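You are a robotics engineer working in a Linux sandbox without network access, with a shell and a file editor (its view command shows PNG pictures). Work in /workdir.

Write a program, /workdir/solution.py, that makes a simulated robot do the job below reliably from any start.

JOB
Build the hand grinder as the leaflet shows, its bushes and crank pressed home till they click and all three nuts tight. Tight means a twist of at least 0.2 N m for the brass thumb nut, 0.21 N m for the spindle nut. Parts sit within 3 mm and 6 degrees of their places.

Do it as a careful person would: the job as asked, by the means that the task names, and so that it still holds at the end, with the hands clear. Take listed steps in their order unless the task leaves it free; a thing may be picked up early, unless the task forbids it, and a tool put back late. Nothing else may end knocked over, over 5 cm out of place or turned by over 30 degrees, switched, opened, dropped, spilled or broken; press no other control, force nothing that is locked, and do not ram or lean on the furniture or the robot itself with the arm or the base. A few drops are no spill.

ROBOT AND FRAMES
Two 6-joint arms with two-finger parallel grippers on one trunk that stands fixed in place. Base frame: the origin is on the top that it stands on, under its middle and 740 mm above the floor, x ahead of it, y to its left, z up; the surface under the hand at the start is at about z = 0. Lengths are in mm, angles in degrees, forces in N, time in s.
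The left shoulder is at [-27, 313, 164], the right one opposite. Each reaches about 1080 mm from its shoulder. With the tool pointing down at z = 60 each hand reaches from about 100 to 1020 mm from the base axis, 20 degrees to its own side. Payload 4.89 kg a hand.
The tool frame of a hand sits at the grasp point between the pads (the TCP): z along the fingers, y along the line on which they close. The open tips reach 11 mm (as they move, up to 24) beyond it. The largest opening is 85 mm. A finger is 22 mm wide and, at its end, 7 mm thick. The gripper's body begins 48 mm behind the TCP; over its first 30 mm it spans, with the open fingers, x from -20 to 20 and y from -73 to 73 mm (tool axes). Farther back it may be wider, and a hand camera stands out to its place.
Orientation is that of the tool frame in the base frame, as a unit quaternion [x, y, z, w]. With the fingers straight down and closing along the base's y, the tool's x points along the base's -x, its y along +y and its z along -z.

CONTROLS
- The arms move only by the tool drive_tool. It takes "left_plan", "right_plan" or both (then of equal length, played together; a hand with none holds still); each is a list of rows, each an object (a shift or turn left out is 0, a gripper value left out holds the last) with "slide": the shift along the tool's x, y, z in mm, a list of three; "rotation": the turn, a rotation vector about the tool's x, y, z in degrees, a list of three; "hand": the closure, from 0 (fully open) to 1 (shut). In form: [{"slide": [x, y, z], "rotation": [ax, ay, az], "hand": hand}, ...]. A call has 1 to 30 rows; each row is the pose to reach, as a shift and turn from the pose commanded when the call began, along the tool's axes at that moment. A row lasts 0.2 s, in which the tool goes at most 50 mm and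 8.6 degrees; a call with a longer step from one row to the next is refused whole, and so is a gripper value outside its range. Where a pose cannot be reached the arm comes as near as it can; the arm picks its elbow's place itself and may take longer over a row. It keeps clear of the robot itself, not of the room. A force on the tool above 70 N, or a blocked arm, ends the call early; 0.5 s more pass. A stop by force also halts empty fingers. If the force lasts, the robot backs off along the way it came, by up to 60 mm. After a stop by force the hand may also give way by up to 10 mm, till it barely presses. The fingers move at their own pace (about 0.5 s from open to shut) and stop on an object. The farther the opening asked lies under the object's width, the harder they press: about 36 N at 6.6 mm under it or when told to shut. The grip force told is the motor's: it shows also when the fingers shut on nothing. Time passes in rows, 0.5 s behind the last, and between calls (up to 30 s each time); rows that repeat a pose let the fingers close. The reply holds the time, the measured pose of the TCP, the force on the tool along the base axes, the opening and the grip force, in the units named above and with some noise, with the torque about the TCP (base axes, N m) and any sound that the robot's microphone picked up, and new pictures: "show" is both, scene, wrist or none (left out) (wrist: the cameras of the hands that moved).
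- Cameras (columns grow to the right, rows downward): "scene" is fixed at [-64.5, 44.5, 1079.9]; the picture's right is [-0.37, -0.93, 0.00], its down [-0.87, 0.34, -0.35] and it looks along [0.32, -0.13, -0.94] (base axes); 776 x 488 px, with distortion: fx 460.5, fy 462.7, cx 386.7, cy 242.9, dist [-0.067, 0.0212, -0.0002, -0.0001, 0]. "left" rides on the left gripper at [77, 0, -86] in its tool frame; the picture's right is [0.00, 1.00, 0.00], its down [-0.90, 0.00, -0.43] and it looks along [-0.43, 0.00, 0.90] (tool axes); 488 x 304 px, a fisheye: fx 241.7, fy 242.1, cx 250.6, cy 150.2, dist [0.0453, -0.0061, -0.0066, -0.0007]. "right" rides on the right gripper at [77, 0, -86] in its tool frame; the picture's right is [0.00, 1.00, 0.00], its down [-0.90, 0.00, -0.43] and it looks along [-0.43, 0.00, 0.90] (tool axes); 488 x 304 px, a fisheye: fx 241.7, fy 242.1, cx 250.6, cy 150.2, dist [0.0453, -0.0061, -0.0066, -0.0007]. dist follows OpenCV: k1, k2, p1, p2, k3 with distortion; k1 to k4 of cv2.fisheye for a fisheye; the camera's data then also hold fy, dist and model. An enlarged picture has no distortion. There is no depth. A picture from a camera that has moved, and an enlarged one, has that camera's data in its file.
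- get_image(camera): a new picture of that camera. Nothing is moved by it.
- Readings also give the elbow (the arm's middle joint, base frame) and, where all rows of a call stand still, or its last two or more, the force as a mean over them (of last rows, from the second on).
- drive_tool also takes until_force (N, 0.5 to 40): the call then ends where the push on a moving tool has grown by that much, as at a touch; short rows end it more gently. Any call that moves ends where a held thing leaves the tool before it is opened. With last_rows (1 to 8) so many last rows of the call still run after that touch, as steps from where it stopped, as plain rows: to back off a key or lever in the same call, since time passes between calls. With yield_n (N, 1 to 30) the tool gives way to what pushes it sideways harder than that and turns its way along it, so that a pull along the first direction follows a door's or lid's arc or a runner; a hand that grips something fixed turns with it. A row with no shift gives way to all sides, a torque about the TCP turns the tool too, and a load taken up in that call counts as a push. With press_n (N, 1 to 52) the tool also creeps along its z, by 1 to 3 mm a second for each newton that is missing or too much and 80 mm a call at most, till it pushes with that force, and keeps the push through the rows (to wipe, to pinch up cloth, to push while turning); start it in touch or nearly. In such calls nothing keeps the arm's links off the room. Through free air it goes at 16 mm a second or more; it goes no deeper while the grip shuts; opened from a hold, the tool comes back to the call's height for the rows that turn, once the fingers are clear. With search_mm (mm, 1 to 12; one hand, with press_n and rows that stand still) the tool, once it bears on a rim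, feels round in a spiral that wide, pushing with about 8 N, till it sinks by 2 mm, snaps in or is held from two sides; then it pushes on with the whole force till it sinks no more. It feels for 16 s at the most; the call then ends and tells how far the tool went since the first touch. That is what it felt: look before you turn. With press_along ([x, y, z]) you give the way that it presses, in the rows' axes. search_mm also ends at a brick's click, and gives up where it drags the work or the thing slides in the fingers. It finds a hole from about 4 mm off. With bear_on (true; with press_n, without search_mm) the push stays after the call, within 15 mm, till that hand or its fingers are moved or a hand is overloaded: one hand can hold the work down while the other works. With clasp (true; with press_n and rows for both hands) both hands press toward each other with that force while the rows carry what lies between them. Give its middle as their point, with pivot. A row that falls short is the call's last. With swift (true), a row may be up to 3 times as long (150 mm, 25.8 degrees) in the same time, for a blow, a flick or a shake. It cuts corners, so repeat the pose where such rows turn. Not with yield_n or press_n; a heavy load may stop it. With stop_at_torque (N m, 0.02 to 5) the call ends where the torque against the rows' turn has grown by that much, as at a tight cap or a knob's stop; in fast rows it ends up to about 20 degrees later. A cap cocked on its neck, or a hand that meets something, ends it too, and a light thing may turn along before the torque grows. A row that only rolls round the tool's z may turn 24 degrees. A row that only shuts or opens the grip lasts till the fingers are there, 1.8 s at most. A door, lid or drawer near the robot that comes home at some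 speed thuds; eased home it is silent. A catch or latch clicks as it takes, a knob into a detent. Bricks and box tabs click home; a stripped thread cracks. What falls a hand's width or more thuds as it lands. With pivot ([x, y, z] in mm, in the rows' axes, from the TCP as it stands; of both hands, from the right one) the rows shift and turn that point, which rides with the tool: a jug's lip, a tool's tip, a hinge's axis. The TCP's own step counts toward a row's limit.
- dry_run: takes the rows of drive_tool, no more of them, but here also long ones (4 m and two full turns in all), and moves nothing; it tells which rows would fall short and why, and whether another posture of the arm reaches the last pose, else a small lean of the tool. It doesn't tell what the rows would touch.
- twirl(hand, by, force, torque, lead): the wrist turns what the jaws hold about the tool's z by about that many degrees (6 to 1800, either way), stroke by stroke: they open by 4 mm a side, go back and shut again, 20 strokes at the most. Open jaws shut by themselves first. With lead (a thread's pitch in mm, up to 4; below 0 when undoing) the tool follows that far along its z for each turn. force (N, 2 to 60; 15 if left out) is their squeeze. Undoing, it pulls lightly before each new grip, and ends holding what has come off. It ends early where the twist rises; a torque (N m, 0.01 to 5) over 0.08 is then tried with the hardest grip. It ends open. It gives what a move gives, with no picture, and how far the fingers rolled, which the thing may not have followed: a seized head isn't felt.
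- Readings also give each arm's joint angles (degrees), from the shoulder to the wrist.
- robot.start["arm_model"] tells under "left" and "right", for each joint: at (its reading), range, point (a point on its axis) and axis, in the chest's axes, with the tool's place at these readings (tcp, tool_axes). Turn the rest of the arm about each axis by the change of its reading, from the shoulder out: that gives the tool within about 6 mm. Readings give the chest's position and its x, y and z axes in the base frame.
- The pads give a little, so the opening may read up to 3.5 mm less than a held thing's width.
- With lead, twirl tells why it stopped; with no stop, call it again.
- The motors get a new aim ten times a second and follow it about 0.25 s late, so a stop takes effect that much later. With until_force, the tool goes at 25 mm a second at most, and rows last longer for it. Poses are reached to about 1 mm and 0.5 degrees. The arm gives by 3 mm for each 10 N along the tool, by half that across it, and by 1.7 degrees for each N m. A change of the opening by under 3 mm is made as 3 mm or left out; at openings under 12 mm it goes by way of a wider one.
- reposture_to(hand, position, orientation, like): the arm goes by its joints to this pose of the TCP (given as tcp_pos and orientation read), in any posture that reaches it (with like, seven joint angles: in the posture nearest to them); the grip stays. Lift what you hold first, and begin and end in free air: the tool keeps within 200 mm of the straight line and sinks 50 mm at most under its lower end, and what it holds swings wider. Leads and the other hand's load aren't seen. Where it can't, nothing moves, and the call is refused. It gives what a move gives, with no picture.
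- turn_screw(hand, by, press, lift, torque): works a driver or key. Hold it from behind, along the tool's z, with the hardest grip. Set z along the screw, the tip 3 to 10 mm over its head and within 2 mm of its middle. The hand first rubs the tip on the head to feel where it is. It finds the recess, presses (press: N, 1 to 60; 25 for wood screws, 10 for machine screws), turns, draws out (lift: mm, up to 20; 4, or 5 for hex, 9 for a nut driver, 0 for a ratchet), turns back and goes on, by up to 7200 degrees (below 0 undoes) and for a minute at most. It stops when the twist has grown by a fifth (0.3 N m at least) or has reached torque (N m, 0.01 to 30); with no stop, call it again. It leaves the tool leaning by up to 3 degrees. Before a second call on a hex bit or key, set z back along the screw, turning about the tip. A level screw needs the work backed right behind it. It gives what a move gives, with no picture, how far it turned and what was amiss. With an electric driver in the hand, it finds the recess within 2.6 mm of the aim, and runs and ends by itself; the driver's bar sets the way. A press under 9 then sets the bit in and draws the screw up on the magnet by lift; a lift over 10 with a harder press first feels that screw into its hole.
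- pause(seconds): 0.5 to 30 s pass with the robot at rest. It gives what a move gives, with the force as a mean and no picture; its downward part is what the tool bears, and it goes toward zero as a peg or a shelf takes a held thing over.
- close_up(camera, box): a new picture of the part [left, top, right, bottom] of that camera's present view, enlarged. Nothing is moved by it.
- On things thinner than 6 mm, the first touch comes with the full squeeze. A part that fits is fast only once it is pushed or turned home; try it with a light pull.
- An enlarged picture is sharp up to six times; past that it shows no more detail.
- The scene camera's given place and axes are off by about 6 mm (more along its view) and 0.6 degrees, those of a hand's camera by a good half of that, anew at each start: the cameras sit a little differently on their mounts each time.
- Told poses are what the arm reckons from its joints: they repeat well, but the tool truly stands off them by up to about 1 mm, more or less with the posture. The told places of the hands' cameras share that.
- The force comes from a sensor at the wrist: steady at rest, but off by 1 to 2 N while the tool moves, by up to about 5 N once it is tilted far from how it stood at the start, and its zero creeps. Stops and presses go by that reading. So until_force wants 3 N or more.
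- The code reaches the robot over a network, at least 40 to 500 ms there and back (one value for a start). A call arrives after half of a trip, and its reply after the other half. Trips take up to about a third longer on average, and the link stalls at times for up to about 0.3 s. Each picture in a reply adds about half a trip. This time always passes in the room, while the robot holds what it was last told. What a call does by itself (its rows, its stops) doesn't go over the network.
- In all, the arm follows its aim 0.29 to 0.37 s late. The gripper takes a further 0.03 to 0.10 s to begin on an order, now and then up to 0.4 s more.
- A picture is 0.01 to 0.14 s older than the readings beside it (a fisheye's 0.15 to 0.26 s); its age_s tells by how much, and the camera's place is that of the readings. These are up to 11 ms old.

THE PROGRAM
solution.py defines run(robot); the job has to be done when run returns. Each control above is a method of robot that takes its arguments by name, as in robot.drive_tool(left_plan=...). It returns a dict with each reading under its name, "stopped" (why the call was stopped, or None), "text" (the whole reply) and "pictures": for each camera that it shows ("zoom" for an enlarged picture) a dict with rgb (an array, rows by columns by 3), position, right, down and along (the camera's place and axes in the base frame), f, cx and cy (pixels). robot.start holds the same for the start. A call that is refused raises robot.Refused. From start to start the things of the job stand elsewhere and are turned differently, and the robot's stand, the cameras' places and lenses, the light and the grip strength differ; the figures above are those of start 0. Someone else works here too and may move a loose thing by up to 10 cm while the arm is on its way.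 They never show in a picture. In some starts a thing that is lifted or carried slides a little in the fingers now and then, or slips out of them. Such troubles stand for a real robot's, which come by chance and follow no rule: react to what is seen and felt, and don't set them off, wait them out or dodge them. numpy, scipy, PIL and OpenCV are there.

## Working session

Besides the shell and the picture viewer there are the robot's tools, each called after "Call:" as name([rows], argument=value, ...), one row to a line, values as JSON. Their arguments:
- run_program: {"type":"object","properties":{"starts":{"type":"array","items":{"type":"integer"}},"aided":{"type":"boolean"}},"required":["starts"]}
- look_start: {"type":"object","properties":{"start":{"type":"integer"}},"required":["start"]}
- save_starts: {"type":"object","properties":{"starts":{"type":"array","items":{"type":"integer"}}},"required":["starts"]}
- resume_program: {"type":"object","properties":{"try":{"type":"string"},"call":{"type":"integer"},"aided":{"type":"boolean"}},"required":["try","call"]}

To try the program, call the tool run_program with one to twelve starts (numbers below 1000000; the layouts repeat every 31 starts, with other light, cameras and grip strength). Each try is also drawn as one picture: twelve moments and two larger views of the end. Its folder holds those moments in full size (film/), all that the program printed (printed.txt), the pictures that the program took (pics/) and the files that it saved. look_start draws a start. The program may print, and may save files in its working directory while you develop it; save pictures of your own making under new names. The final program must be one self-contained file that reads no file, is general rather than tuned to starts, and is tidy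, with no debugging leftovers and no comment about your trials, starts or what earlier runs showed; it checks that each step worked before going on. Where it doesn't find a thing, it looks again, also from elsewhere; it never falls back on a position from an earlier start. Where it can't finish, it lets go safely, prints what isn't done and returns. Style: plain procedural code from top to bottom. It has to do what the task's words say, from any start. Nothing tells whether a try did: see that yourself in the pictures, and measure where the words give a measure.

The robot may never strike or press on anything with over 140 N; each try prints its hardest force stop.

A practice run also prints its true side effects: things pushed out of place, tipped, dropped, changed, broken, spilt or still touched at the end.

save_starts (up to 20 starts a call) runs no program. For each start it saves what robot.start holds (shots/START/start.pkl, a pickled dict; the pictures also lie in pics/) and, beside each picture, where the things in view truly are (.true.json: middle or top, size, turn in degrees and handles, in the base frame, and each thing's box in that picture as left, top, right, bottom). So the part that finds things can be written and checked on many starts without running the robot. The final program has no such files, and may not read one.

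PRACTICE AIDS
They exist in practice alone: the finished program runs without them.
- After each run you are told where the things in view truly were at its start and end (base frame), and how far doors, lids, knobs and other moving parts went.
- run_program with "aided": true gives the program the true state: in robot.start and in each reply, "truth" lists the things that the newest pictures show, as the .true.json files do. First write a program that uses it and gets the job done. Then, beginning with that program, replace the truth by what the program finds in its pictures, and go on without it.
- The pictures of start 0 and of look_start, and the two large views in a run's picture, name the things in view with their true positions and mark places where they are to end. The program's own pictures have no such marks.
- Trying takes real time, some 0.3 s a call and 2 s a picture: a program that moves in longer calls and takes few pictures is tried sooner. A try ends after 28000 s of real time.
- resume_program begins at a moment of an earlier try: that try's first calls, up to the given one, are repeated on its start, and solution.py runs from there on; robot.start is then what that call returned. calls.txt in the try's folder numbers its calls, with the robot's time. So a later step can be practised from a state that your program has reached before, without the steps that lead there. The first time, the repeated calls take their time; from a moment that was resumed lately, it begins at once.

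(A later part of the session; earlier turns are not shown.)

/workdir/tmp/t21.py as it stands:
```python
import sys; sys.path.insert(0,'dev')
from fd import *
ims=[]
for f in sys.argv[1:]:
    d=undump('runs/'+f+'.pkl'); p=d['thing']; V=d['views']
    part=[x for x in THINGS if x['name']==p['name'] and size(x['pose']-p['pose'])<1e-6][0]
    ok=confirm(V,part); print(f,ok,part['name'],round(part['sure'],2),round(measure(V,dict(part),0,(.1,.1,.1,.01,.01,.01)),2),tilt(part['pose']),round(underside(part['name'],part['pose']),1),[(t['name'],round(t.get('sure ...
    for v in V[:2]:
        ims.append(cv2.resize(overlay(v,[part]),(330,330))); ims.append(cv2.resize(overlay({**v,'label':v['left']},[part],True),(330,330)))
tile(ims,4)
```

Call:
run_program(starts=[62,63,64,65,66,67,68,70,71,73,75,80], aided=true)

```text
start 62: the program ran to its end; ended at 2913 s after 1292 calls; force stops 0; side effects: none; picture: runs/046_start62/film.png
truly, at the start (base frame, mm): grinder bed middle [183.0, -56.0, 49.0], turned -39.0 degrees; drive gear middle [492.0, 325.0, 46.0], turned -107.0 degrees; double gear middle [424.0, 228.0, 31.0], turned 98.0 degrees; pinion spindle middle [138.0, 141.0, 56.0], turned -151.0 degrees; spacer pillar middle [369.0, -212.0, 50.0], turned -95.0 degrees; spacer pillar middle [364.0, -267.0, 50.0], turned -95.0 degrees; bridge bar middle [401.0, -52.0, 5.0], turned -83.0 degrees; steel flange middle [95.0, -240.0, 4.0], turned 23.0 degrees; small grindstone middle [201.0, -385.0, 8.0], turned 163.0 degrees; steel flange middle [166.0, -491.0, 4.0], turned 168.0 degrees; tool rest middle [573.0, -434.0, 42.0], turned -68.0 degrees; bronze bush middle [193.0, 125.0, 11.0], turned -21.0 degrees; bronze bush middle [232.0, 198.0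, 11.0], turned 125.0 degrees; bronze bush middle [215.0, 286.0, 11.0], turned -158.0 degrees; brass thumb nut middle [250.0, -217.0, 7.0], turned -86.0 degrees; brass thumb nut middle [439.0, -410.0, 7.0], turned 80.0 degrees
truly, at the end (base frame, mm): grinder bed middle [183.0, -56.0, 49.0], turned -38.0 degrees; drive gear middle [152.0, -21.0, 66.0], turned -158.0 degrees; double gear middle [189.0, -49.0, 54.0], turned 87.0 degrees; pinion spindle middle [225.0, -78.0, 76.0], turned 136.0 degrees; spacer pillar middle [261.0, -106.0, 43.0], turned -170.0 degrees; bridge bar middle [188.0, -49.0, 76.0], turned -38.0 degrees; small grindstone middle [225.0, -78.0, 99.0], turned -147.0 degrees; steel flange middle [225.0, -78.0, 111.0], turned -154.0 degrees; tool rest middle [198.0, -113.0, 57.0], turned -38.0 degrees; brass thumb nut middle [261.0, -106.0, 88.0], turned -109.0 degrees; brass thumb nut middle [116.0, 7.0, 88.0], turned -114.0 degrees; spindle nut middle [225.0, -78.0, 122.0], turned 146.0 degrees; hand crank middle [137.0, -9.0, 126.0], turned -38.0 degrees; battery cell middle [325.0, -815.0, 26.0], turned 90.0 degrees; battery cell middle [325.0, -870.0, 26.0], turned 90.0 degrees; gear block middle [351.0, 220.0, 12.0], turned -90.0 degrees
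forced DROP bush(221.1,55.9,21.5 t0.1 y3)s0.54
DROP bush(158.0,-17.0,54.2 t0.1 y-37)s0.93
forced DROP pillar(187.7,2.1,42.3 t0.2 y31)s0.73
forced DROP thumb nut(115.5,7.7,128.4 t0.1 y67)s0.94
forced DROP spindle nut(364.1,-183.2,42.7 t0.1 y53)s0.96
todo 0 robot 2913s real 3251s cpu 447s pics 244

start 63: the program ran to its end; ended at 2506 s after 1068 calls; force stops 0; side effects: none; picture: runs/046_start63/film.png
truly, at the start (base frame, mm): grinder bed middle [168.0, -128.0, 49.0], turned 19.0 degrees; drive gear middle [231.0, 67.0, 46.0], turned -4.0 degrees; double gear middle [324.0, 101.0, 34.0], turned -78.0 degrees; pinion spindle middle [234.0, -248.0, 56.0], turned -130.0 degrees; spacer pillar middle [448.0, -298.0, 50.0], turned -90.0 degrees; spacer pillar middle [448.0, -353.0, 50.0], turned -90.0 degrees; bridge bar middle [420.0, -150.0, 5.0], turned -90.0 degrees; steel flange middle [353.0, -104.0, 4.0], turned 52.0 degrees; small grindstone middle [270.0, -457.0, 8.0], turned -4.0 degrees; steel flange middle [327.0, -345.0, 4.0], turned 63.0 degrees; tool rest middle [263.0, -632.0, 42.0], turned -115.0 degrees; bronze bush middle [202.0, -8.0, 11.0], turned 133.0 degrees; bronze bush middle [286.0, 231.0, 11.0], turned -69.0 degrees; bronze bush middle [488.0, 200.0, 11.0], turned 138.0 degrees; brass thumb nut middle [542.0, -413.0, 7.0], turned 25.0 degrees; brass thumb nut middle [341.0, -427.0, 7.0], turned 163.0 degrees
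truly, at the end (base frame, mm): grinder bed middle [168.0, -128.0, 49.0], turned 18.0 degrees; drive gear middle [121.0, -135.0, 66.0], turned 60.0 degrees; double gear middle [165.0, -120.0, 54.0], turned 55.0 degrees; pinion spindle middle [208.0, -105.0, 76.0], turned -43.0 degrees; spacer pillar middle [252.0, -91.0, 43.0], turned -57.0 degrees; spacer pillar middle [78.0, -149.0, 43.0], turned -12.0 degrees; bridge bar middle [165.0, -120.0, 76.0], turned -162.0 degrees; small grindstone middle [208.0, -105.0, 99.0], turned -139.0 degrees; steel flange middle [208.0, -106.0, 111.0], turned -64.0 degrees; tool rest middle [222.0, -147.0, 57.0], turned 18.0 degrees; brass thumb nut middle [78.0, -149.0, 88.0], turned 106.0 degrees; brass thumb nut middle [252.0, -91.0, 88.0], turned -177.0 degrees; spindle nut middle [208.0, -105.0, 122.0], turned -53.0 degrees; hand crank middle [103.0, -141.0, 126.0], turned 18.0 degrees; gear block middle [400.0, 120.0, 12.0], turned -90.0 degrees
forced DROP pinion(187.4,-171.3,66.2 t0.2 y23)s0.74
forced DROP drive gear(125.5,4.6,21.7 t0.1 y24)s0.71
forced DROP flange(208.4,-104.4,162.9 t0.1 y-11)s0.74
DROP flange(208.6,-105.2,139.8 t0.1 y49)s0.78
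forced DROP tool rest(251.7,-185.3,31.3 t0.1 y8)s0.78
todo 0 robot 2506s real 3028s cpu 418s pics 203

start 64: the program ran to its end; ended at 2117 s after 859 calls; force stops 0; side effects: none; picture: runs/046_start64/film.png
truly, at the start (base frame, mm): grinder bed middle [312.0, -564.0, 49.0], turned -87.0 degrees; drive gear middle [393.0, -376.0, 46.0], turned 65.0 degrees; double gear middle [188.0, -303.0, 34.0], turned -67.0 degrees; pinion spindle middle [214.0, -588.0, 56.0], turned 91.0 degrees; spacer pillar middle [435.0, -747.0, 50.0], turned -89.0 degrees; spacer pillar middle [436.0, -802.0, 50.0], turned -89.0 degrees; bridge bar middle [442.0, -596.0, 5.0], turned 112.0 degrees; steel flange middle [342.0, -723.0, 4.0], turned -161.0 degrees; small grindstone middle [314.0, -890.0, 8.0], turned -178.0 degrees; steel flange middle [130.0, -661.0, 4.0], turned -29.0 degrees; tool rest middle [327.0, -1045.0, 42.0], turned -123.0 degrees; bronze bush middle [453.0, -282.0, 11.0], turned 79.0 degrees; bronze bush middle [135.0, -542.0, 11.0], turned 66.0 degrees; brass thumb nut middle [246.0, -719.0, 7.0], turned -97.0 degrees; brass thumb nut middle [310.0, -808.0, 7.0], turned 63.0 degrees; spindle nut middle [233.0, -945.0, 8.0], turned 165.0 degrees
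truly, at the end (base frame, mm): grinder bed middle [311.0, -564.0, 49.0], turned -87.0 degrees; drive gear middle [318.0, -518.0, 66.0], turned 144.0 degrees; double gear middle [320.0, -564.0, 54.0], turned -21.0 degrees; pinion spindle middle [322.0, -610.0, 76.0], turned 91.0 degrees; spacer pillar middle [315.0, -472.0, 43.0], turned -72.0 degrees; spacer pillar middle [325.0, -655.0, 43.0], turned -86.0 degrees; bridge bar middle [320.0, -564.0, 76.0], turned 93.0 degrees; steel flange middle [322.0, -609.0, 87.0], turned 104.0 degrees; small grindstone middle [322.0, -609.0, 99.0], turned 80.0 degrees; steel flange middle [322.0, -610.0, 111.0], turned -117.0 degrees; tool rest middle [279.0, -612.0, 57.0], turned -87.0 degrees; bronze bush middle [323.0, -610.0, 27.0], turned 7.0 degrees; brass thumb nut middle [325.0, -655.0, 88.0], turned -99.0 degrees; brass thumb nut middle [315.0, -472.0, 88.0], turned 62.0 degrees; spindle nut middle [322.0, -610.0, 122.0], turned 1.0 degrees; hand crank middle [317.0, -498.0, 126.0], turned -89.0 degrees
DROP bush(146.6,-616.7,42.3 t0.9 y21)s0.91
forced DROP pinion(229.6,-596.7,23.1 t0.2 y-5)s0.70
forced DROP drive gear(457.0,-435.1,25.5 t41.3 y-146)s0.63
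forced DROP flange(329.5,-637.3,167.0 t0.1 y13)s0.85
forced DROP tool rest(276.8,-687.4,31.4 t0.2 y-93)s0.85
todo 0 robot 2117s real 2468s cpu 272s pics 178

start 65: the program ran to its end; ended at 2207 s after 892 calls; force stops 0; side effects: none; picture: runs/046_start65/film.png
truly, at the start (base frame, mm): grinder bed middle [287.0, -31.0, 49.0], turned 70.0 degrees; drive gear middle [352.0, 363.0, 46.0], turned 75.0 degrees; double gear middle [90.0, 204.0, 34.0], turned 27.0 degrees; pinion spindle middle [208.0, 165.0, 56.0], turned 167.0 degrees; spacer pillar middle [465.0, -233.0, 50.0], turned -93.0 degrees; spacer pillar middle [462.0, -288.0, 50.0], turned -93.0 degrees; bridge bar middle [456.0, -70.0, 5.0], turned -86.0 degrees; steel flange middle [349.0, -210.0, 4.0], turned 46.0 degrees; small grindstone middle [341.0, -385.0, 8.0], turned -3.0 degrees; steel flange middle [247.0, -313.0, 4.0], turned 72.0 degrees; tool rest middle [420.0, -517.0, 42.0], turned -168.0 degrees; bronze bush middle [547.0, 224.0, 11.0], turned -51.0 degrees; bronze bush middle [187.0, 294.0, 11.0], turned 169.0 degrees; bronze bush middle [134.0, 46.0, 11.0], turned 98.0 degrees; brass thumb nut middle [92.0, -31.0, 7.0], turned -119.0 degrees; brass thumb nut middle [275.0, -237.0, 7.0], turned 67.0 degrees
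truly, at the end (base frame, mm): grinder bed middle [286.0, -31.0, 49.0], turned 69.0 degrees; drive gear middle [262.0, -71.0, 66.0], turned -120.0 degrees; double gear middle [278.0, -28.0, 54.0], turned -162.0 degrees; pinion spindle middle [294.0, 15.0, 76.0], turned 81.0 degrees; spacer pillar middle [245.0, -114.0, 43.0], turned -68.0 degrees; spacer pillar middle [310.0, 58.0, 43.0], turned -124.0 degrees; bridge bar middle [278.0, -28.0, 76.0], turned -111.0 degrees; small grindstone middle [295.0, 15.0, 99.0], turned 60.0 degrees; steel flange middle [295.0, 15.0, 111.0], turned -33.0 degrees; tool rest middle [335.0, 0.0, 57.0], turned -111.0 degrees; brass thumb nut middle [310.0, 58.0, 88.0], turned -146.0 degrees; brass thumb nut middle [246.0, -114.0, 88.0], turned 59.0 degrees; spindle nut middle [294.0, 15.0, 122.0], turned 29.0 degrees; hand crank middle [256.0, -89.0, 126.0], turned 71.0 degrees; peg block middle [459.0, -333.0, 18.0], turned -93.0 degrees; gear block middle [399.0, 253.0, 12.0], turned -97.0 degrees
forced DROP bush(165.3,55.4,22.2 t0.1 y6)s0.78
forced DROP pillar(311.5,57.4,126.0 t0.2 y39)s0.70
forced DROP thumb nut(201.3,27.7,41.6 t0.2 y21)s0.93
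forced DROP flange(324.7,-36.4,137.9 t0.1 y20)s0.76
todo 0 robot 2207s real 2586s cpu 358s pics 174

start 66: the program ran to its end; ended at 1502 s after 834 calls; force stops 0; side effects: none; picture: runs/046_start66/film.png
truly, at the start (base frame, mm): grinder bed middle [205.0, -48.0, 49.0], turned 78.0 degrees; drive gear middle [163.0, 214.0, 46.0], turned 107.0 degrees; double gear middle [521.0, 187.0, 34.0], turned 11.0 degrees; pinion spindle middle [323.0, -90.0, 56.0], turned 98.0 degrees; spacer pillar middle [439.0, -375.0, 50.0], turned -90.0 degrees; spacer pillar middle [439.0, -430.0, 50.0], turned -90.0 degrees; bridge bar middle [460.0, -196.0, 5.0], turned 93.0 degrees; steel flange middle [356.0, -318.0, 4.0], turned -113.0 degrees; small grindstone middle [274.0, -560.0, 8.0], turned 142.0 degrees; steel flange middle [258.0, -240.0, 4.0], turned -29.0 degrees; tool rest middle [529.0, -535.0, 42.0], turned 176.0 degrees; bronze bush middle [316.0, 10.0, 11.0], turned 53.0 degrees; bronze bush middle [317.0, 161.0, 11.0], turned 6.0 degrees; bronze bush middle [174.0, 125.0, 11.0], turned -136.0 degrees; brass thumb nut middle [109.0, -274.0, 7.0], turned 71.0 degrees; brass thumb nut middle [589.0, -465.0, 7.0], turned 149.0 degrees
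truly, at the end (base frame, mm): grinder bed middle [205.0, -48.0, 49.0], turned 78.0 degrees; drive gear middle [186.0, -91.0, 66.0], turned 35.0 degrees; double gear middle [196.0, -46.0, 54.0], turned -77.0 degrees; pinion spindle middle [206.0, -1.0, 76.0], turned 119.0 degrees; spacer pillar middle [215.0, 44.0, 43.0], turned 53.0 degrees; spacer pillar middle [177.0, -136.0, 43.0], turned -27.0 degrees; bridge bar middle [196.0, -46.0, 76.0], turned 78.0 degrees; steel flange middle [356.0, -318.0, 4.0], turned -113.0 degrees; small grindstone middle [274.0, -560.0, 8.0], turned 142.0 degrees; steel flange middle [258.0, -240.0, 4.0], turned -29.0 degrees; tool rest middle [529.0, -535.0, 42.0], turned 176.0 degrees; bronze bush middle [205.0, -1.0, 27.0], turned 26.0 degrees; brass thumb nut middle [211.0, -99.0, 29.0], turned -122.0 degrees; brass thumb nut middle [589.0, -465.0, 7.0], turned 149.0 degrees; spindle nut middle [254.0, -441.0, 8.0], turned -146.0 degrees; hand crank middle [439.0, -564.0, 50.0], turned 90.0 degrees
forced DROP bush(164.8,100.2,23.6 t0.0 y-2)s0.86
forced DROP pillar(294.2,-13.1,42.4 t0.3 y53)s0.63
forced DROP thumb nut(242.8,-22.3,146.2 t0.4 y14)s0.94
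Stopped: the thumb nut doesn't go into its place. Not done: thumb nut, thumb nut, flange, stone, flange, spindle nut, tool rest, crank.
todo 8 robot 1502s real 1675s cpu 306s pics 214

start 67: the program ran to its end; ended at 3061 s after 1203 calls; force stops 0; side effects: none; picture: runs/046_start67/film.png
truly, at the start (base frame, mm): grinder bed middle [174.0, 181.0, 49.0], turned -27.0 degrees; double gear middle [319.0, 614.0, 34.0], turned -162.0 degrees; pinion spindle middle [496.0, 311.0, 12.0], turned -69.0 degrees; spacer pillar middle [376.0, -18.0, 50.0], turned -72.0 degrees; spacer pillar middle [394.0, -70.0, 50.0], turned -72.0 degrees; bridge bar middle [423.0, 177.0, 5.0], turned -98.0 degrees; steel flange middle [129.0, -248.0, 4.0], turned -107.0 degrees; small grindstone middle [66.0, -113.0, 8.0], turned -120.0 degrees; steel flange middle [543.0, -194.0, 4.0], turned -118.0 degrees; tool rest middle [172.0, 15.0, 42.0], turned 143.0 degrees; bronze bush middle [266.0, 347.0, 11.0], turned 30.0 degrees; bronze bush middle [295.0, 493.0, 11.0], turned -112.0 degrees; bronze bush middle [362.0, 133.0, 11.0], turned 38.0 degrees; brass thumb nut middle [266.0, -51.0, 7.0], turned -97.0 degrees; brass thumb nut middle [364.0, -302.0, 7.0], turned 137.0 degrees; spindle nut middle [250.0, 31.0, 8.0], turned 132.0 degrees
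truly, at the end (base frame, mm): grinder bed middle [178.0, 151.0, 49.0], turned -19.0 degrees; drive gear middle [137.0, 174.0, 66.0], turned 18.0 degrees; double gear middle [181.0, 159.0, 54.0], turned 125.0 degrees; pinion spindle middle [225.0, 145.0, 76.0], turned 96.0 degrees; spacer pillar middle [94.0, 188.0, 43.0], turned -27.0 degrees; spacer pillar middle [268.0, 130.0, 43.0], turned -107.0 degrees; bridge bar middle [181.0, 159.0, 76.0], turned -18.0 degrees; steel flange middle [240.0, 93.0, 19.0], turned -61.0 degrees; small grindstone middle [66.0, -113.0, 8.0], turned -120.0 degrees; steel flange middle [543.0, -194.0, 4.0], turned -118.0 degrees; tool rest middle [172.0, 15.0, 42.0], turned 143.0 degrees; bronze bush middle [138.0, 174.0, 27.0], turned 168.0 degrees; bronze bush middle [225.0, 145.0, 27.0], turned 32.0 degrees; brass thumb nut middle [268.0, 130.0, 88.0], turned -115.0 degrees; brass thumb nut middle [94.0, 189.0, 88.0], turned 176.0 degrees; spindle nut middle [362.0, 70.0, 8.0], turned 92.0 degrees
DROP bush(226.5,145.5,51.2 t0.2 y-20)s0.91
forced DROP pinion(279.8,50.4,45.2 t28.2 y95)s0.82
DROP pillar(363.3,4.5,55.1 t0.0 y1)s0.63
forced DROP drive gear(158.2,189.7,80.4 t1.4 y31)s0.66
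forced DROP flange(233.2,122.7,161.7 t0.2 y53)s0.79
Stopped: the flange doesn't go into its place. Not done: flange, stone, flange, spindle nut, tool rest, crank.
todo 6 robot 3061s real 2914s cpu 604s pics 276

start 68: the program ran to its end; ended at 1010 s after 550 calls; force stops 0; side effects: none; picture: runs/046_start68/film.png
truly, at the start (base frame, mm): grinder bed middle [317.0, 73.0, 49.0], turned -83.0 degrees; drive gear middle [547.0, 347.0, 46.0], turned 144.0 degrees; double gear middle [337.0, 446.0, 31.0], turned -143.0 degrees; pinion spindle middle [214.0, -35.0, 56.0], turned 151.0 degrees; spacer pillar middle [430.0, -170.0, 50.0], turned -90.0 degrees; spacer pillar middle [430.0, -225.0, 50.0], turned -90.0 degrees; bridge bar middle [429.0, 70.0, 5.0], turned -91.0 degrees; steel flange middle [198.0, 162.0, 4.0], turned -143.0 degrees; small grindstone middle [201.0, -105.0, 8.0], turned 91.0 degrees; steel flange middle [577.0, -217.0, 4.0], turned -111.0 degrees; tool rest middle [320.0, -368.0, 42.0], turned 149.0 degrees; bronze bush middle [178.0, 245.0, 11.0], turned -117.0 degrees; bronze bush middle [236.0, 250.0, 11.0], turned -97.0 degrees; bronze bush middle [280.0, 317.0, 11.0], turned 83.0 degrees; brass thumb nut middle [217.0, -232.0, 7.0], turned -110.0 degrees; brass thumb nut middle [135.0, -291.0, 7.0], turned -143.0 degrees
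truly, at the end (base frame, mm): grinder bed middle [317.0, 73.0, 49.0], turned -83.0 degrees; drive gear middle [547.0, 347.0, 46.0], turned 144.0 degrees; double gear middle [337.0, 446.0, 31.0], turned -143.0 degrees; pinion spindle middle [279.0, 2.0, 55.0], turned 161.0 degrees; spacer pillar middle [430.0, -170.0, 50.0], turned -90.0 degrees; spacer pillar middle [430.0, -225.0, 50.0], turned -90.0 degrees; bridge bar middle [429.0, 70.0, 5.0], turned -91.0 degrees; steel flange middle [198.0, 162.0, 4.0], turned -143.0 degrees; small grindstone middle [201.0, -105.0, 8.0], turned 91.0 degrees; steel flange middle [577.0, -217.0, 4.0], turned -111.0 degrees; tool rest middle [320.0, -368.0, 42.0], turned 149.0 degrees; bronze bush middle [326.0, 74.0, 27.0], turned -123.0 degrees; bronze bush middle [332.0, 28.0, 27.0], turned -79.0 degrees; bronze bush middle [320.0, 119.0, 27.0], turned 61.0 degrees; brass thumb nut middle [217.0, -232.0, 7.0], turned -110.0 degrees; brass thumb nut middle [135.0, -291.0, 7.0], turned -143.0 degrees
forced DROP pinion(311.3,18.3,79.9 t0.3 y20)s0.45
Stopped: no pinion is found. Not done: pinion, double gear, pillar, pillar, drive gear, bridge, thumb nut, thumb nut, flange, stone, flange, spindle nut, tool rest, crank.
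todo 14 robot 1010s real 1283s cpu 213s pics 131

start 70: the program ran to its end; ended at 2175 s after 952 calls; force stops 0; side effects: none; picture: runs/046_start70/film.png
truly, at the start (base frame, mm): grinder bed middle [257.0, -15.0, 49.0], turned -13.0 degrees; drive gear middle [539.0, 340.0, 46.0], turned -54.0 degrees; double gear middle [291.0, 293.0, 34.0], turned 83.0 degrees; pinion spindle middle [308.0, 191.0, 56.0], turned 35.0 degrees; spacer pillar middle [378.0, -168.0, 50.0], turned -92.0 degrees; spacer pillar middle [375.0, -223.0, 50.0], turned -92.0 degrees; bridge bar middle [442.0, 44.0, 5.0], turned -82.0 degrees; steel flange middle [132.0, 154.0, 4.0], turned 174.0 degrees; small grindstone middle [268.0, -399.0, 8.0], turned 34.0 degrees; steel flange middle [494.0, -321.0, 4.0], turned -144.0 degrees; tool rest middle [128.0, -125.0, 42.0], turned 179.0 degrees; bronze bush middle [152.0, 97.0, 11.0], turned 18.0 degrees; bronze bush middle [162.0, 274.0, 11.0], turned -35.0 degrees; bronze bush middle [315.0, 425.0, 11.0], turned -24.0 degrees; brass thumb nut middle [227.0, 93.0, 7.0], turned -117.0 degrees; brass thumb nut middle [72.0, -162.0, 7.0], turned 72.0 degrees
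truly, at the end (base frame, mm): grinder bed middle [256.0, -14.0, 49.0], turned -13.0 degrees; drive gear middle [214.0, 5.0, 66.0], turned -43.0 degrees; double gear middle [259.0, -5.0, 54.0], turned 162.0 degrees; pinion spindle middle [303.0, -16.0, 76.0], turned -162.0 degrees; spacer pillar middle [348.0, -27.0, 43.0], turned -150.0 degrees; spacer pillar middle [169.0, 15.0, 43.0], turned -45.0 degrees; bridge bar middle [259.0, -6.0, 76.0], turned -13.0 degrees; small grindstone middle [303.0, -16.0, 99.0], turned -179.0 degrees; steel flange middle [303.0, -16.0, 111.0], turned 18.0 degrees; tool rest middle [293.0, -59.0, 57.0], turned 166.0 degrees; brass thumb nut middle [348.0, -27.0, 88.0], turned -117.0 degrees; brass thumb nut middle [169.0, 16.0, 88.0], turned 115.0 degrees; spindle nut middle [303.0, -16.0, 122.0], turned -114.0 degrees; hand crank middle [195.0, 10.0, 126.0], turned -15.0 degrees; gear block middle [400.0, 320.0, 12.0], turned -90.0 degrees; peg block middle [374.0, -268.0, 18.0], turned -92.0 degrees
forced DROP pinion(314.9,165.9,23.9 t0.1 y-3)s0.70
forced DROP drive gear(236.8,17.7,88.9 t2.0 y170)s0.81
forced DROP flange(283.9,92.4,22.0 t0.1 y-47)s0.85
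forced DROP tool rest(146.4,-114.3,23.9 t0.0 y178)s0.65
todo 0 robot 2175s real 2660s cpu 344s pics 175

start 71: the program ran to its end; ended at 2097 s after 938 calls; force stops 0; side effects: none; picture: runs/046_start71/film.png
truly, at the start (base frame, mm): grinder bed middle [282.0, -39.0, 49.0], turned -96.0 degrees; drive gear middle [151.0, 198.0, 46.0], turned -94.0 degrees; double gear middle [289.0, 392.0, 34.0], turned 170.0 degrees; pinion spindle middle [365.0, 461.0, 56.0], turned -93.0 degrees; spacer pillar middle [430.0, -170.0, 50.0], turned -91.0 degrees; spacer pillar middle [429.0, -225.0, 50.0], turned -91.0 degrees; bridge bar middle [393.0, 28.0, 5.0], turned 85.0 degrees; steel flange middle [251.0, -370.0, 4.0], turned 158.0 degrees; small grindstone middle [293.0, -474.0, 8.0], turned -140.0 degrees; steel flange middle [224.0, -232.0, 4.0], turned 84.0 degrees; tool rest middle [259.0, -301.0, 42.0], turned 177.0 degrees; bronze bush middle [258.0, 280.0, 11.0], turned -51.0 degrees; bronze bush middle [253.0, 213.0, 11.0], turned -40.0 degrees; bronze bush middle [284.0, 151.0, 11.0], turned -94.0 degrees; brass thumb nut middle [175.0, 70.0, 7.0], turned -73.0 degrees; brass thumb nut middle [622.0, -272.0, 7.0], turned 114.0 degrees
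truly, at the end (base frame, mm): grinder bed middle [282.0, -39.0, 49.0], turned -96.0 degrees; drive gear middle [295.0, 6.0, 66.0], turned 86.0 degrees; double gear middle [291.0, -40.0, 54.0], turned -173.0 degrees; pinion spindle middle [286.0, -85.0, 76.0], turned -102.0 degrees; spacer pillar middle [281.0, -131.0, 43.0], turned -82.0 degrees; spacer pillar middle [301.0, 52.0, 43.0], turned -53.0 degrees; bridge bar middle [291.0, -39.0, 76.0], turned 84.0 degrees; steel flange middle [286.0, -85.0, 111.0], turned -72.0 degrees; small grindstone middle [286.0, -85.0, 99.0], turned -9.0 degrees; tool rest middle [242.0, -81.0, 57.0], turned -96.0 degrees; bronze bush middle [296.0, 6.0, 27.0], turned -71.0 degrees; brass thumb nut middle [281.0, -131.0, 88.0], turned -112.0 degrees; brass thumb nut middle [300.0, 52.0, 88.0], turned 143.0 degrees; spindle nut middle [286.0, -85.0, 122.0], turned -33.0 degrees; hand crank middle [298.0, 26.0, 126.0], turned -97.0 degrees; gear block middle [400.0, 269.0, 12.0], turned -90.0 degrees
forced DROP pinion(359.3,66.5,31.5 t0.2 y-74)s0.55
forced DROP drive gear(240.5,25.5,43.4 t0.2 y-52)s0.73
DROP flange(224.5,-231.4,23.2 t0.0 y0)s0.77
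forced DROP flange(280.0,-104.3,167.4 t0.3 y-32)s0.76
forced DROP tool rest(239.8,-104.9,86.9 t0.2 y77)s0.84
todo 0 robot 2096s real 2508s cpu 337s pics 174

start 73: the program ran to its end; ended at 1786 s after 899 calls; force stops 0; side effects: none; picture: runs/046_start73/film.png
truly, at the start (base frame, mm): grinder bed middle [187.0, 93.0, 49.0], turned -86.0 degrees; drive gear middle [218.0, 419.0, 46.0], turned -123.0 degrees; double gear middle [519.0, 334.0, 34.0], turned 172.0 degrees; pinion spindle middle [307.0, 242.0, 56.0], turned 105.0 degrees; spacer pillar middle [446.0, -146.0, 50.0], turned -87.0 degrees; spacer pillar middle [449.0, -201.0, 50.0], turned -87.0 degrees; bridge bar middle [458.0, 74.0, 5.0], turned -81.0 degrees; steel flange middle [532.0, -212.0, 4.0], turned 61.0 degrees; small grindstone middle [351.0, -275.0, 8.0], turned 146.0 degrees; steel flange middle [648.0, -269.0, 4.0], turned 10.0 degrees; tool rest middle [289.0, -390.0, 42.0], turned 152.0 degrees; bronze bush middle [542.0, 462.0, 11.0], turned 67.0 degrees; bronze bush middle [229.0, 325.0, 11.0], turned 77.0 degrees; bronze bush middle [309.0, 359.0, 11.0], turned 18.0 degrees; brass thumb nut middle [187.0, -92.0, 7.0], turned 149.0 degrees; brass thumb nut middle [293.0, 102.0, 7.0], turned -46.0 degrees
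truly, at the end (base frame, mm): grinder bed middle [186.0, 93.0, 49.0], turned -86.0 degrees; drive gear middle [193.0, 139.0, 66.0], turned 172.0 degrees; double gear middle [195.0, 93.0, 54.0], turned -167.0 degrees; pinion spindle middle [198.0, 48.0, 76.0], turned 49.0 degrees; spacer pillar middle [201.0, 2.0, 43.0], turned -83.0 degrees; bridge bar middle [196.0, 93.0, 76.0], turned -86.0 degrees; steel flange middle [199.0, 48.0, 87.0], turned 64.0 degrees; small grindstone middle [247.0, -83.0, 15.0], turned -169.0 degrees; steel flange middle [648.0, -269.0, 4.0], turned 10.0 degrees; tool rest middle [289.0, -390.0, 42.0], turned 152.0 degrees; brass thumb nut middle [189.0, 185.0, 88.0], turned 141.0 degrees; brass thumb nut middle [201.0, 2.0, 88.0], turned -87.0 degrees; spindle nut middle [286.0, -89.0, 9.0], turned -54.0 degrees; hand crank middle [457.0, -335.0, 50.0], turned 93.0 degrees; peg block middle [452.0, -246.0, 18.0], turned -87.0 degrees; plug block middle [380.0, 920.0, 12.0], turned -90.0 degrees
forced DROP bush(259.3,182.1,66.4 t0.2 y-24)s0.93
forced DROP double gear(290.6,168.9,21.9 t0.1 y-49)s0.92
forced DROP bridge(300.2,68.6,32.0 t0.3 y-84)s0.84
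forced DROP stone(244.2,-57.7,111.0 t0.1 y47)s0.82
Stopped: no stone is found. Not done: stone, flange, spindle nut, tool rest, crank.
todo 5 robot 1786s real 2007s cpu 298s pics 207

start 75: the program ran to its end; ended at 2682 s after 945 calls; force stops 0; side effects: none; picture: runs/046_start75/film.png
truly, at the start (base frame, mm): grinder bed middle [193.0, -187.0, 49.0], turned -100.0 degrees; drive gear middle [200.0, 99.0, 46.0], turned 42.0 degrees; double gear middle [340.0, 412.0, 31.0], turned 138.0 degrees; pinion spindle middle [158.0, 177.0, 12.0], turned 56.0 degrees; spacer pillar middle [462.0, -226.0, 50.0], turned -98.0 degrees; spacer pillar middle [454.0, -280.0, 50.0], turned -98.0 degrees; bridge bar middle [395.0, 14.0, 5.0], turned 120.0 degrees; steel flange middle [301.0, -497.0, 4.0], turned -42.0 degrees; small grindstone middle [337.0, -394.0, 8.0], turned -67.0 degrees; steel flange middle [628.0, -415.0, 4.0], turned -71.0 degrees; tool rest middle [473.0, -508.0, 42.0], turned -18.0 degrees; bronze bush middle [233.0, 274.0, 11.0], turned -87.0 degrees; bronze bush middle [295.0, -60.0, 11.0], turned -77.0 degrees; bronze bush middle [435.0, 255.0, 11.0], turned 83.0 degrees; brass thumb nut middle [440.0, -162.0, 7.0], turned -136.0 degrees; brass thumb nut middle [352.0, -282.0, 7.0], turned 8.0 degrees
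truly, at the end (base frame, mm): grinder bed middle [221.0, -169.0, 49.0], turned -87.0 degrees; drive gear middle [227.0, -122.0, 66.0], turned -43.0 degrees; double gear middle [230.0, -168.0, 54.0], turned 99.0 degrees; pinion spindle middle [232.0, -214.0, 76.0], turned 25.0 degrees; spacer pillar middle [225.0, -76.0, 43.0], turned -155.0 degrees; spacer pillar middle [235.0, -260.0, 43.0], turned -111.0 degrees; bridge bar middle [230.0, -169.0, 76.0], turned 93.0 degrees; steel flange middle [232.0, -214.0, 87.0], turned -157.0 degrees; small grindstone middle [232.0, -214.0, 99.0], turned 147.0 degrees; steel flange middle [232.0, -214.0, 111.0], turned 98.0 degrees; tool rest middle [188.0, -216.0, 57.0], turned 93.0 degrees; brass thumb nut middle [225.0, -76.0, 88.0], turned -131.0 degrees; brass thumb nut middle [235.0, -260.0, 88.0], turned -9.0 degrees; spindle nut middle [232.0, -214.0, 122.0], turned -74.0 degrees; hand crank middle [227.0, -103.0, 126.0], turned -90.0 degrees; gear block middle [358.0, 256.0, 12.0], turned -94.0 degrees
forced DROP bush(335.4,-22.6,22.8 t0.5 y-40)s0.89
forced DROP pillar(333.8,-115.8,22.5 t0.2 y-15)s0.76
forced DROP thumb nut(358.2,-112.3,21.7 t0.3 y13)s0.92
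forced DROP spindle nut(305.5,-262.2,31.9 t0.3 y22)s0.98
todo 0 robot 2681s real 2832s cpu 344s pics 180

start 80: the program ran to its end; ended at 1996 s after 919 calls; force stops 0; side effects: none; picture: runs/046_start80/film.png
truly, at the start (base frame, mm): grinder bed middle [271.0, -25.0, 49.0], turned -74.0 degrees; drive gear middle [250.0, 379.0, 46.0], turned 32.0 degrees; double gear middle [410.0, 22.0, 34.0], turned -3.0 degrees; pinion spindle middle [314.0, 137.0, 56.0], turned 7.0 degrees; spacer pillar middle [451.0, -247.0, 50.0], turned -93.0 degrees; spacer pillar middle [448.0, -302.0, 50.0], turned -93.0 degrees; bridge bar middle [97.0, -220.0, 5.0], turned 116.0 degrees; steel flange middle [553.0, -333.0, 4.0], turned -74.0 degrees; small grindstone middle [281.0, -223.0, 8.0], turned -128.0 degrees; steel flange middle [258.0, -395.0, 4.0], turned -78.0 degrees; tool rest middle [284.0, -467.0, 42.0], turned -14.0 degrees; bronze bush middle [206.0, -190.0, 11.0], turned -126.0 degrees; bronze bush middle [302.0, 279.0, 11.0], turned 107.0 degrees; bronze bush middle [121.0, 103.0, 11.0], turned 15.0 degrees; brass thumb nut middle [412.0, -139.0, 7.0], turned 15.0 degrees; brass thumb nut middle [385.0, -58.0, 7.0], turned -34.0 degrees
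truly, at the end (base frame, mm): grinder bed middle [270.0, -25.0, 49.0], turned -74.0 degrees; drive gear middle [266.0, 22.0, 66.0], turned 79.0 degrees; double gear middle [279.0, -23.0, 54.0], turned 144.0 degrees; pinion spindle middle [291.0, -67.0, 76.0], turned -166.0 degrees; spacer pillar middle [303.0, -111.0, 43.0], turned -92.0 degrees; bridge bar middle [279.0, -23.0, 76.0], turned 106.0 degrees; steel flange middle [290.0, -67.0, 111.0], turned 136.0 degrees; small grindstone middle [290.0, -67.0, 99.0], turned 83.0 degrees; tool rest middle [249.0, -79.0, 57.0], turned 106.0 degrees; bronze bush middle [291.0, -67.0, 27.0], turned -95.0 degrees; brass thumb nut middle [254.0, 66.0, 88.0], turned 12.0 degrees; brass thumb nut middle [303.0, -111.0, 88.0], turned -75.0 degrees; spindle nut middle [291.0, -67.0, 122.0], turned 124.0 degrees; hand crank middle [261.0, 40.0, 126.0], turned -75.0 degrees; peg block middle [446.0, -347.0, 18.0], turned -93.0 degrees; gear block middle [400.0, 220.0, 12.0], turned -90.0 degrees
forced DROP pinion(319.5,64.3,31.5 t0.2 y1)s0.82
forced DROP drive gear(240.7,146.2,24.0 t0.2 y5)s0.81
forced DROP flange(358.8,-184.6,54.7 t6.7 y96)s0.87
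forced DROP tool rest(284.0,-175.1,31.9 t0.0 y86)s0.84
todo 0 robot 1996s real 2477s cpu 315s pics 180
```

```bash
cd /workdir; for s in 66 67 68 73; do echo == $s; n=$(grep -n "DROP" runs/046_start$s/log.txt | tail -1 | cut -d: -f1); tail -n +$n runs/046_start$s/log.txt | grep -v "measure(\|watch(\|restock ->\|inspect(" | head -14 | cut -c1-250; done
```

```text
== 66
[463 846s]  DROP thumb nut(242.8,-22.3,146.2 t0.4 y14)s0.94 low 146 from bed 53 
[467 853s]   restock([243, -22, 153] 130 [thumb nut]) 
[486 884s]    take_stock(4views [243, -22, 153] 150 [thumb nut]) -> []   
[486 884s]   restock([243, -22, 153] 320 [thumb nut]) 
[509 914s]    take_stock(7views [243, -22, 153] 340 [thumb nut]) -> []   
[509 914s]   restock([243, -22, 153] 900 [thumb nut]) 
[594 1064s]    take_stock(26views [243, -22, 153] 920 [thumb nut]) -> [thumb nut(589.2,-464.9,0.0 t0.0 y2)s0.98 thumb nut(210.4,-97.4,18.0 t0.0 y5)s0.67 crank(259.9,602.3,0.0 t0.0 y-128)s0.55 tool rest(645.8,-615.0,83.8 t180.0 y67)s0.43 spindle nut(6
[595 1064s]  recover -> None [('spacer pillar', [215.0, 44.0, 43.0], 180), ('brass thumb nut', [211.0, -99.0, 29.0], 90)] cpu26 
[606 1095s]   confirm(3views thumb nut(210.4,-97.4,18.0 t0.0 y5)s0.67) -> True thumb nut(202.3,-93.6,28.8 t88.7 y51)s0.74 true[211.0, -99.0, 29.0] tilt90 yaw-122.0 z[11.0, 47.0]  
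[606 1095s]  inspect -> thumb nut(202.3,-93.6,28.8 t88.7 y51)s0.74   
[606 1095s]  plan_move(thumb nut(202.3,-93.6,28.8 t88.7 y51)s0.74 [24] 29 []) -> None   
[606 1095s]   plan_move(thumb nut(202.3,-93.6,28.8 t88.7 y51)s0.74 [48] 30 [] 0) -> None   
[606 1095s]   plan_move(thumb nut(202.3,-93.6,28.8 t88.7 y51)s0.74 [48] 30 [] 7) -> None   
[606 1095s]   plan_drag(thumb nut(202.3,-93.6,28.8 t88.7 y51)s0.74 []) -> None   
== 67
[904 2289s]  DROP flange(233.2,122.7,161.7 t0.2 y53)s0.79 low 162 from bed 64 
[908 2297s]   restock([233, 123, 166] 130 [flange]) 
[923 2325s]    take_stock(5views [233, 123, 166] 150 [flange]) -> [flange(242.1,91.0,18.0 t0.0 y-10)s0.86]   
[924 2325s]  recover -> None [] cpu3 
[931 2342s]   confirm(2views flange(242.1,91.0,18.0 t0.0 y-10)s0.86) -> True flange(241.0,91.6,15.2 t0.4 y-10)s0.89 true[240.0, 93.0, 19.0] tilt0 yaw-61.0 z[15.0, 23.0]  
[931 2342s]  inspect -> flange(241.0,91.6,15.2 t0.4 y-10)s0.89   
[931 2342s]  plan_move(flange(241.0,91.6,15.2 t0.4 y-10)s0.89 [24] 60 []) -> None  cpu6 
[931 2342s]   plan_move(flange(241.0,91.6,15.2 t0.4 y-10)s0.89 [48] 30 [] 0) -> None  cpu6 
[931 2342s]   plan_drag(flange(241.0,91.6,15.2 t0.4 y-10)s0.89 []) -> None  cpu6 
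[931 2342s]  plan_relay(flange(241.0,91.6,15.2 t0.4 y-10)s0.89 []) -> None  cpu12 
[931 2342s]  move_neighbour(flange(241.0,91.6,15.2 t0.4 y-10)s0.89) 
[937 2372s]    confirm(2views spindle nut(250.2,31.3,0.0 t0.0 y10)s0.79) -> True spindle nut(243.3,31.3,-0.1 t0.0 y0)s0.91 true[243.0, 32.0, 8.0] tilt0 yaw128.0 z[0.0, 15.0]  
[937 2372s]   inspect -> spindle nut(243.3,31.3,-0.1 t0.0 y0)s0.91   
[937 2372s]    plan_move(spindle nut(243.3,31.3,-0.1 t0.0 y0)s0.91 [48] 30 [] 0) -> plan[right c43 w30.6 b32 pitch0 tool(243.3,31.3,27.1 t180.0 y-113)]  cpu4 
== 68
[264 450s]  DROP pinion(311.3,18.3,79.9 t0.3 y20)s0.45 low 80 from bed 57 
[268 456s]   restock([312, 18, 135] 130 [pinion]) 
[274 462s]    take_stock(2views [312, 18, 135] 150 [pinion]) -> [pinion(260.2,-14.3,19.0 t98.0 y-130)s0.51]   
[275 462s]  recover -> None [('double gear', [337.0, 446.0, 31.0], 33), ('pinion spindle', [279.0, 2.0, 55.0], 14)]  
[285 482s]   confirm(2views pinion(260.2,-14.3,19.0 t98.0 y-130)s0.51) -> False pinion(247.2,-12.0,17.3 t95.5 y-141)s0.25 true[279.0, 2.0, 55.0] tilt14 yaw161.0 z[-4.0, 114.0] cpu4 
[285 482s]   take_stock(2views [295, 28, 11] 73.93) -> [flange(269.4,5.6,36.7 t90.0 y-5)s0.49]   
[285 482s]   confirm(2views flange(269.4,5.6,36.7 t90.0 y-5)s0.49) -> False flange(269.8,6.5,36.9 t85.7 y50)s0.46 true[198.0, 162.0, 4.0] tilt0 yaw-143.0 z[0.0, 8.0]  
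[285 482s]   restock([295, 28, 11] 130) 
[298 512s]    take_stock(3views [295, 28, 11] 150 []) -> []   
[298 512s]  inspect -> None  cpu15 
[298 512s]  restock([326, 74, 0] 900 [pinion]) 
[384 657s]   take_stock(24views [326, 74, 0] 920 [pinion]) -> [pinion(649.5,-379.8,19.0 t98.0 y125)s0.60 pinion(634.0,509.2,19.0 t98.0 y180)s0.52 pinion(265.2,-26.6,35.0 t98.0 y-110)s0.56 thumb nut(642.9,516.5,12.9 t90.0 y-177)s0.47 double gear(630.1
[390 681s]   confirm(2views pinion(265.2,-26.6,35.0 t98.0 y-110)s0.56) -> False pinion(249.5,-4.4,17.2 t100.4 y-167)s0.31 true[279.0, 2.0, 55.0] tilt14 yaw161.0 z[-4.0, 114.0]  
[390 681s]   take_stock(2views [284, 25, 27] 73.93) -> []   
== 73
[680 1416s]  DROP stone(244.2,-57.7,111.0 t0.1 y47)s0.82 low 111 from bed 158 
[684 1421s]   restock([244, -58, 119] 130 [stone]) 
[696 1439s]    take_stock(3views [244, -58, 119] 150 [stone]) -> [stone(247.7,-84.2,-0.0 t0.0 y5)s0.76]   
[697 1439s]  recover -> None [('small grindstone', [247.0, -83.0, 15.0], 15)]  
[706 1454s]   confirm(2views stone(247.7,-84.2,-0.0 t0.0 y5)s0.76) -> False stone(247.2,-81.5,-0.0 t0.0 y5)s0.83 true[247.0, -83.0, 15.0] tilt15 yaw-169.0 z[-2.0, 32.0]  
[706 1454s]   take_stock(2views [248, -84, 8] 55.41) -> [stone(247.5,-82.2,-0.0 t0.0 y-15)s0.83]   
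[706 1454s]   confirm(2views stone(247.5,-82.2,-0.0 t0.0 y-15)s0.83) -> False stone(247.1,-81.5,-0.0 t0.0 y-15)s0.83 true[247.0, -83.0, 15.0] tilt15 yaw-169.0 z[-2.0, 32.0]  
[706 1454s]  inspect -> None  cpu6 
[706 1454s]  restock([196, 93, 0] 900 [stone]) 
[795 1597s]   take_stock(25views [196, 93, 0] 920 [stone]) -> [stone(248.2,-82.8,0.0 t0.0 y0)s0.66]  cpu7 
[802 1615s]   confirm(2views stone(248.2,-82.8,0.0 t0.0 y0)s0.66) -> False stone(245.1,-82.7,-0.0 t0.0 y-0)s0.67 true[247.0, -83.0, 15.0] tilt15 yaw-169.0 z[-2.0, 32.0]  
[802 1615s]   take_stock(2views [248, -83, 8] 55.41) -> [stone(245.2,-85.0,0.0 t0.0 y10)s0.67]   
[802 1615s]   confirm(2views stone(245.2,-85.0,0.0 t0.0 y10)s0.67) -> False stone(245.1,-82.7,-0.0 t0.0 y10)s0.67 true[247.0, -83.0, 15.0] tilt15 yaw-169.0 z[-2.0, 32.0]  
[802 1615s]  inspect -> None  cpu6 
```

```bash
cd /workdir; python tmp/t21.py 046_start66/i606 046_start67/i931 046_start68/i285 046_start73/i706 | cut -c1-200
```

```text
046_start66/i606 True thumb nut 0.74 0.72 89 15.7 [('bed', np.float64(0.86)), ('thumb nut', np.float64(0.74))]
046_start67/i931 True flange 0.89 0.72 0 15.1 [('bed', np.float64(0.89)), ('tool rest', np.float64(0.65)), ('spindle nut', np.float64(0.79)), ('clutter', 0), ('flange', np.float64(0.89))]
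046_start68/i285 False flange 0.46 0.42 86 20.1 [('bed', np.float64(0.69)), ('flange', np.float64(0.46))]
046_start73/i706 False stone 0.83 0.24 0 -0.0 [('spindle nut', np.float64(0.86)), ('stone', np.float64(0.83))]
```

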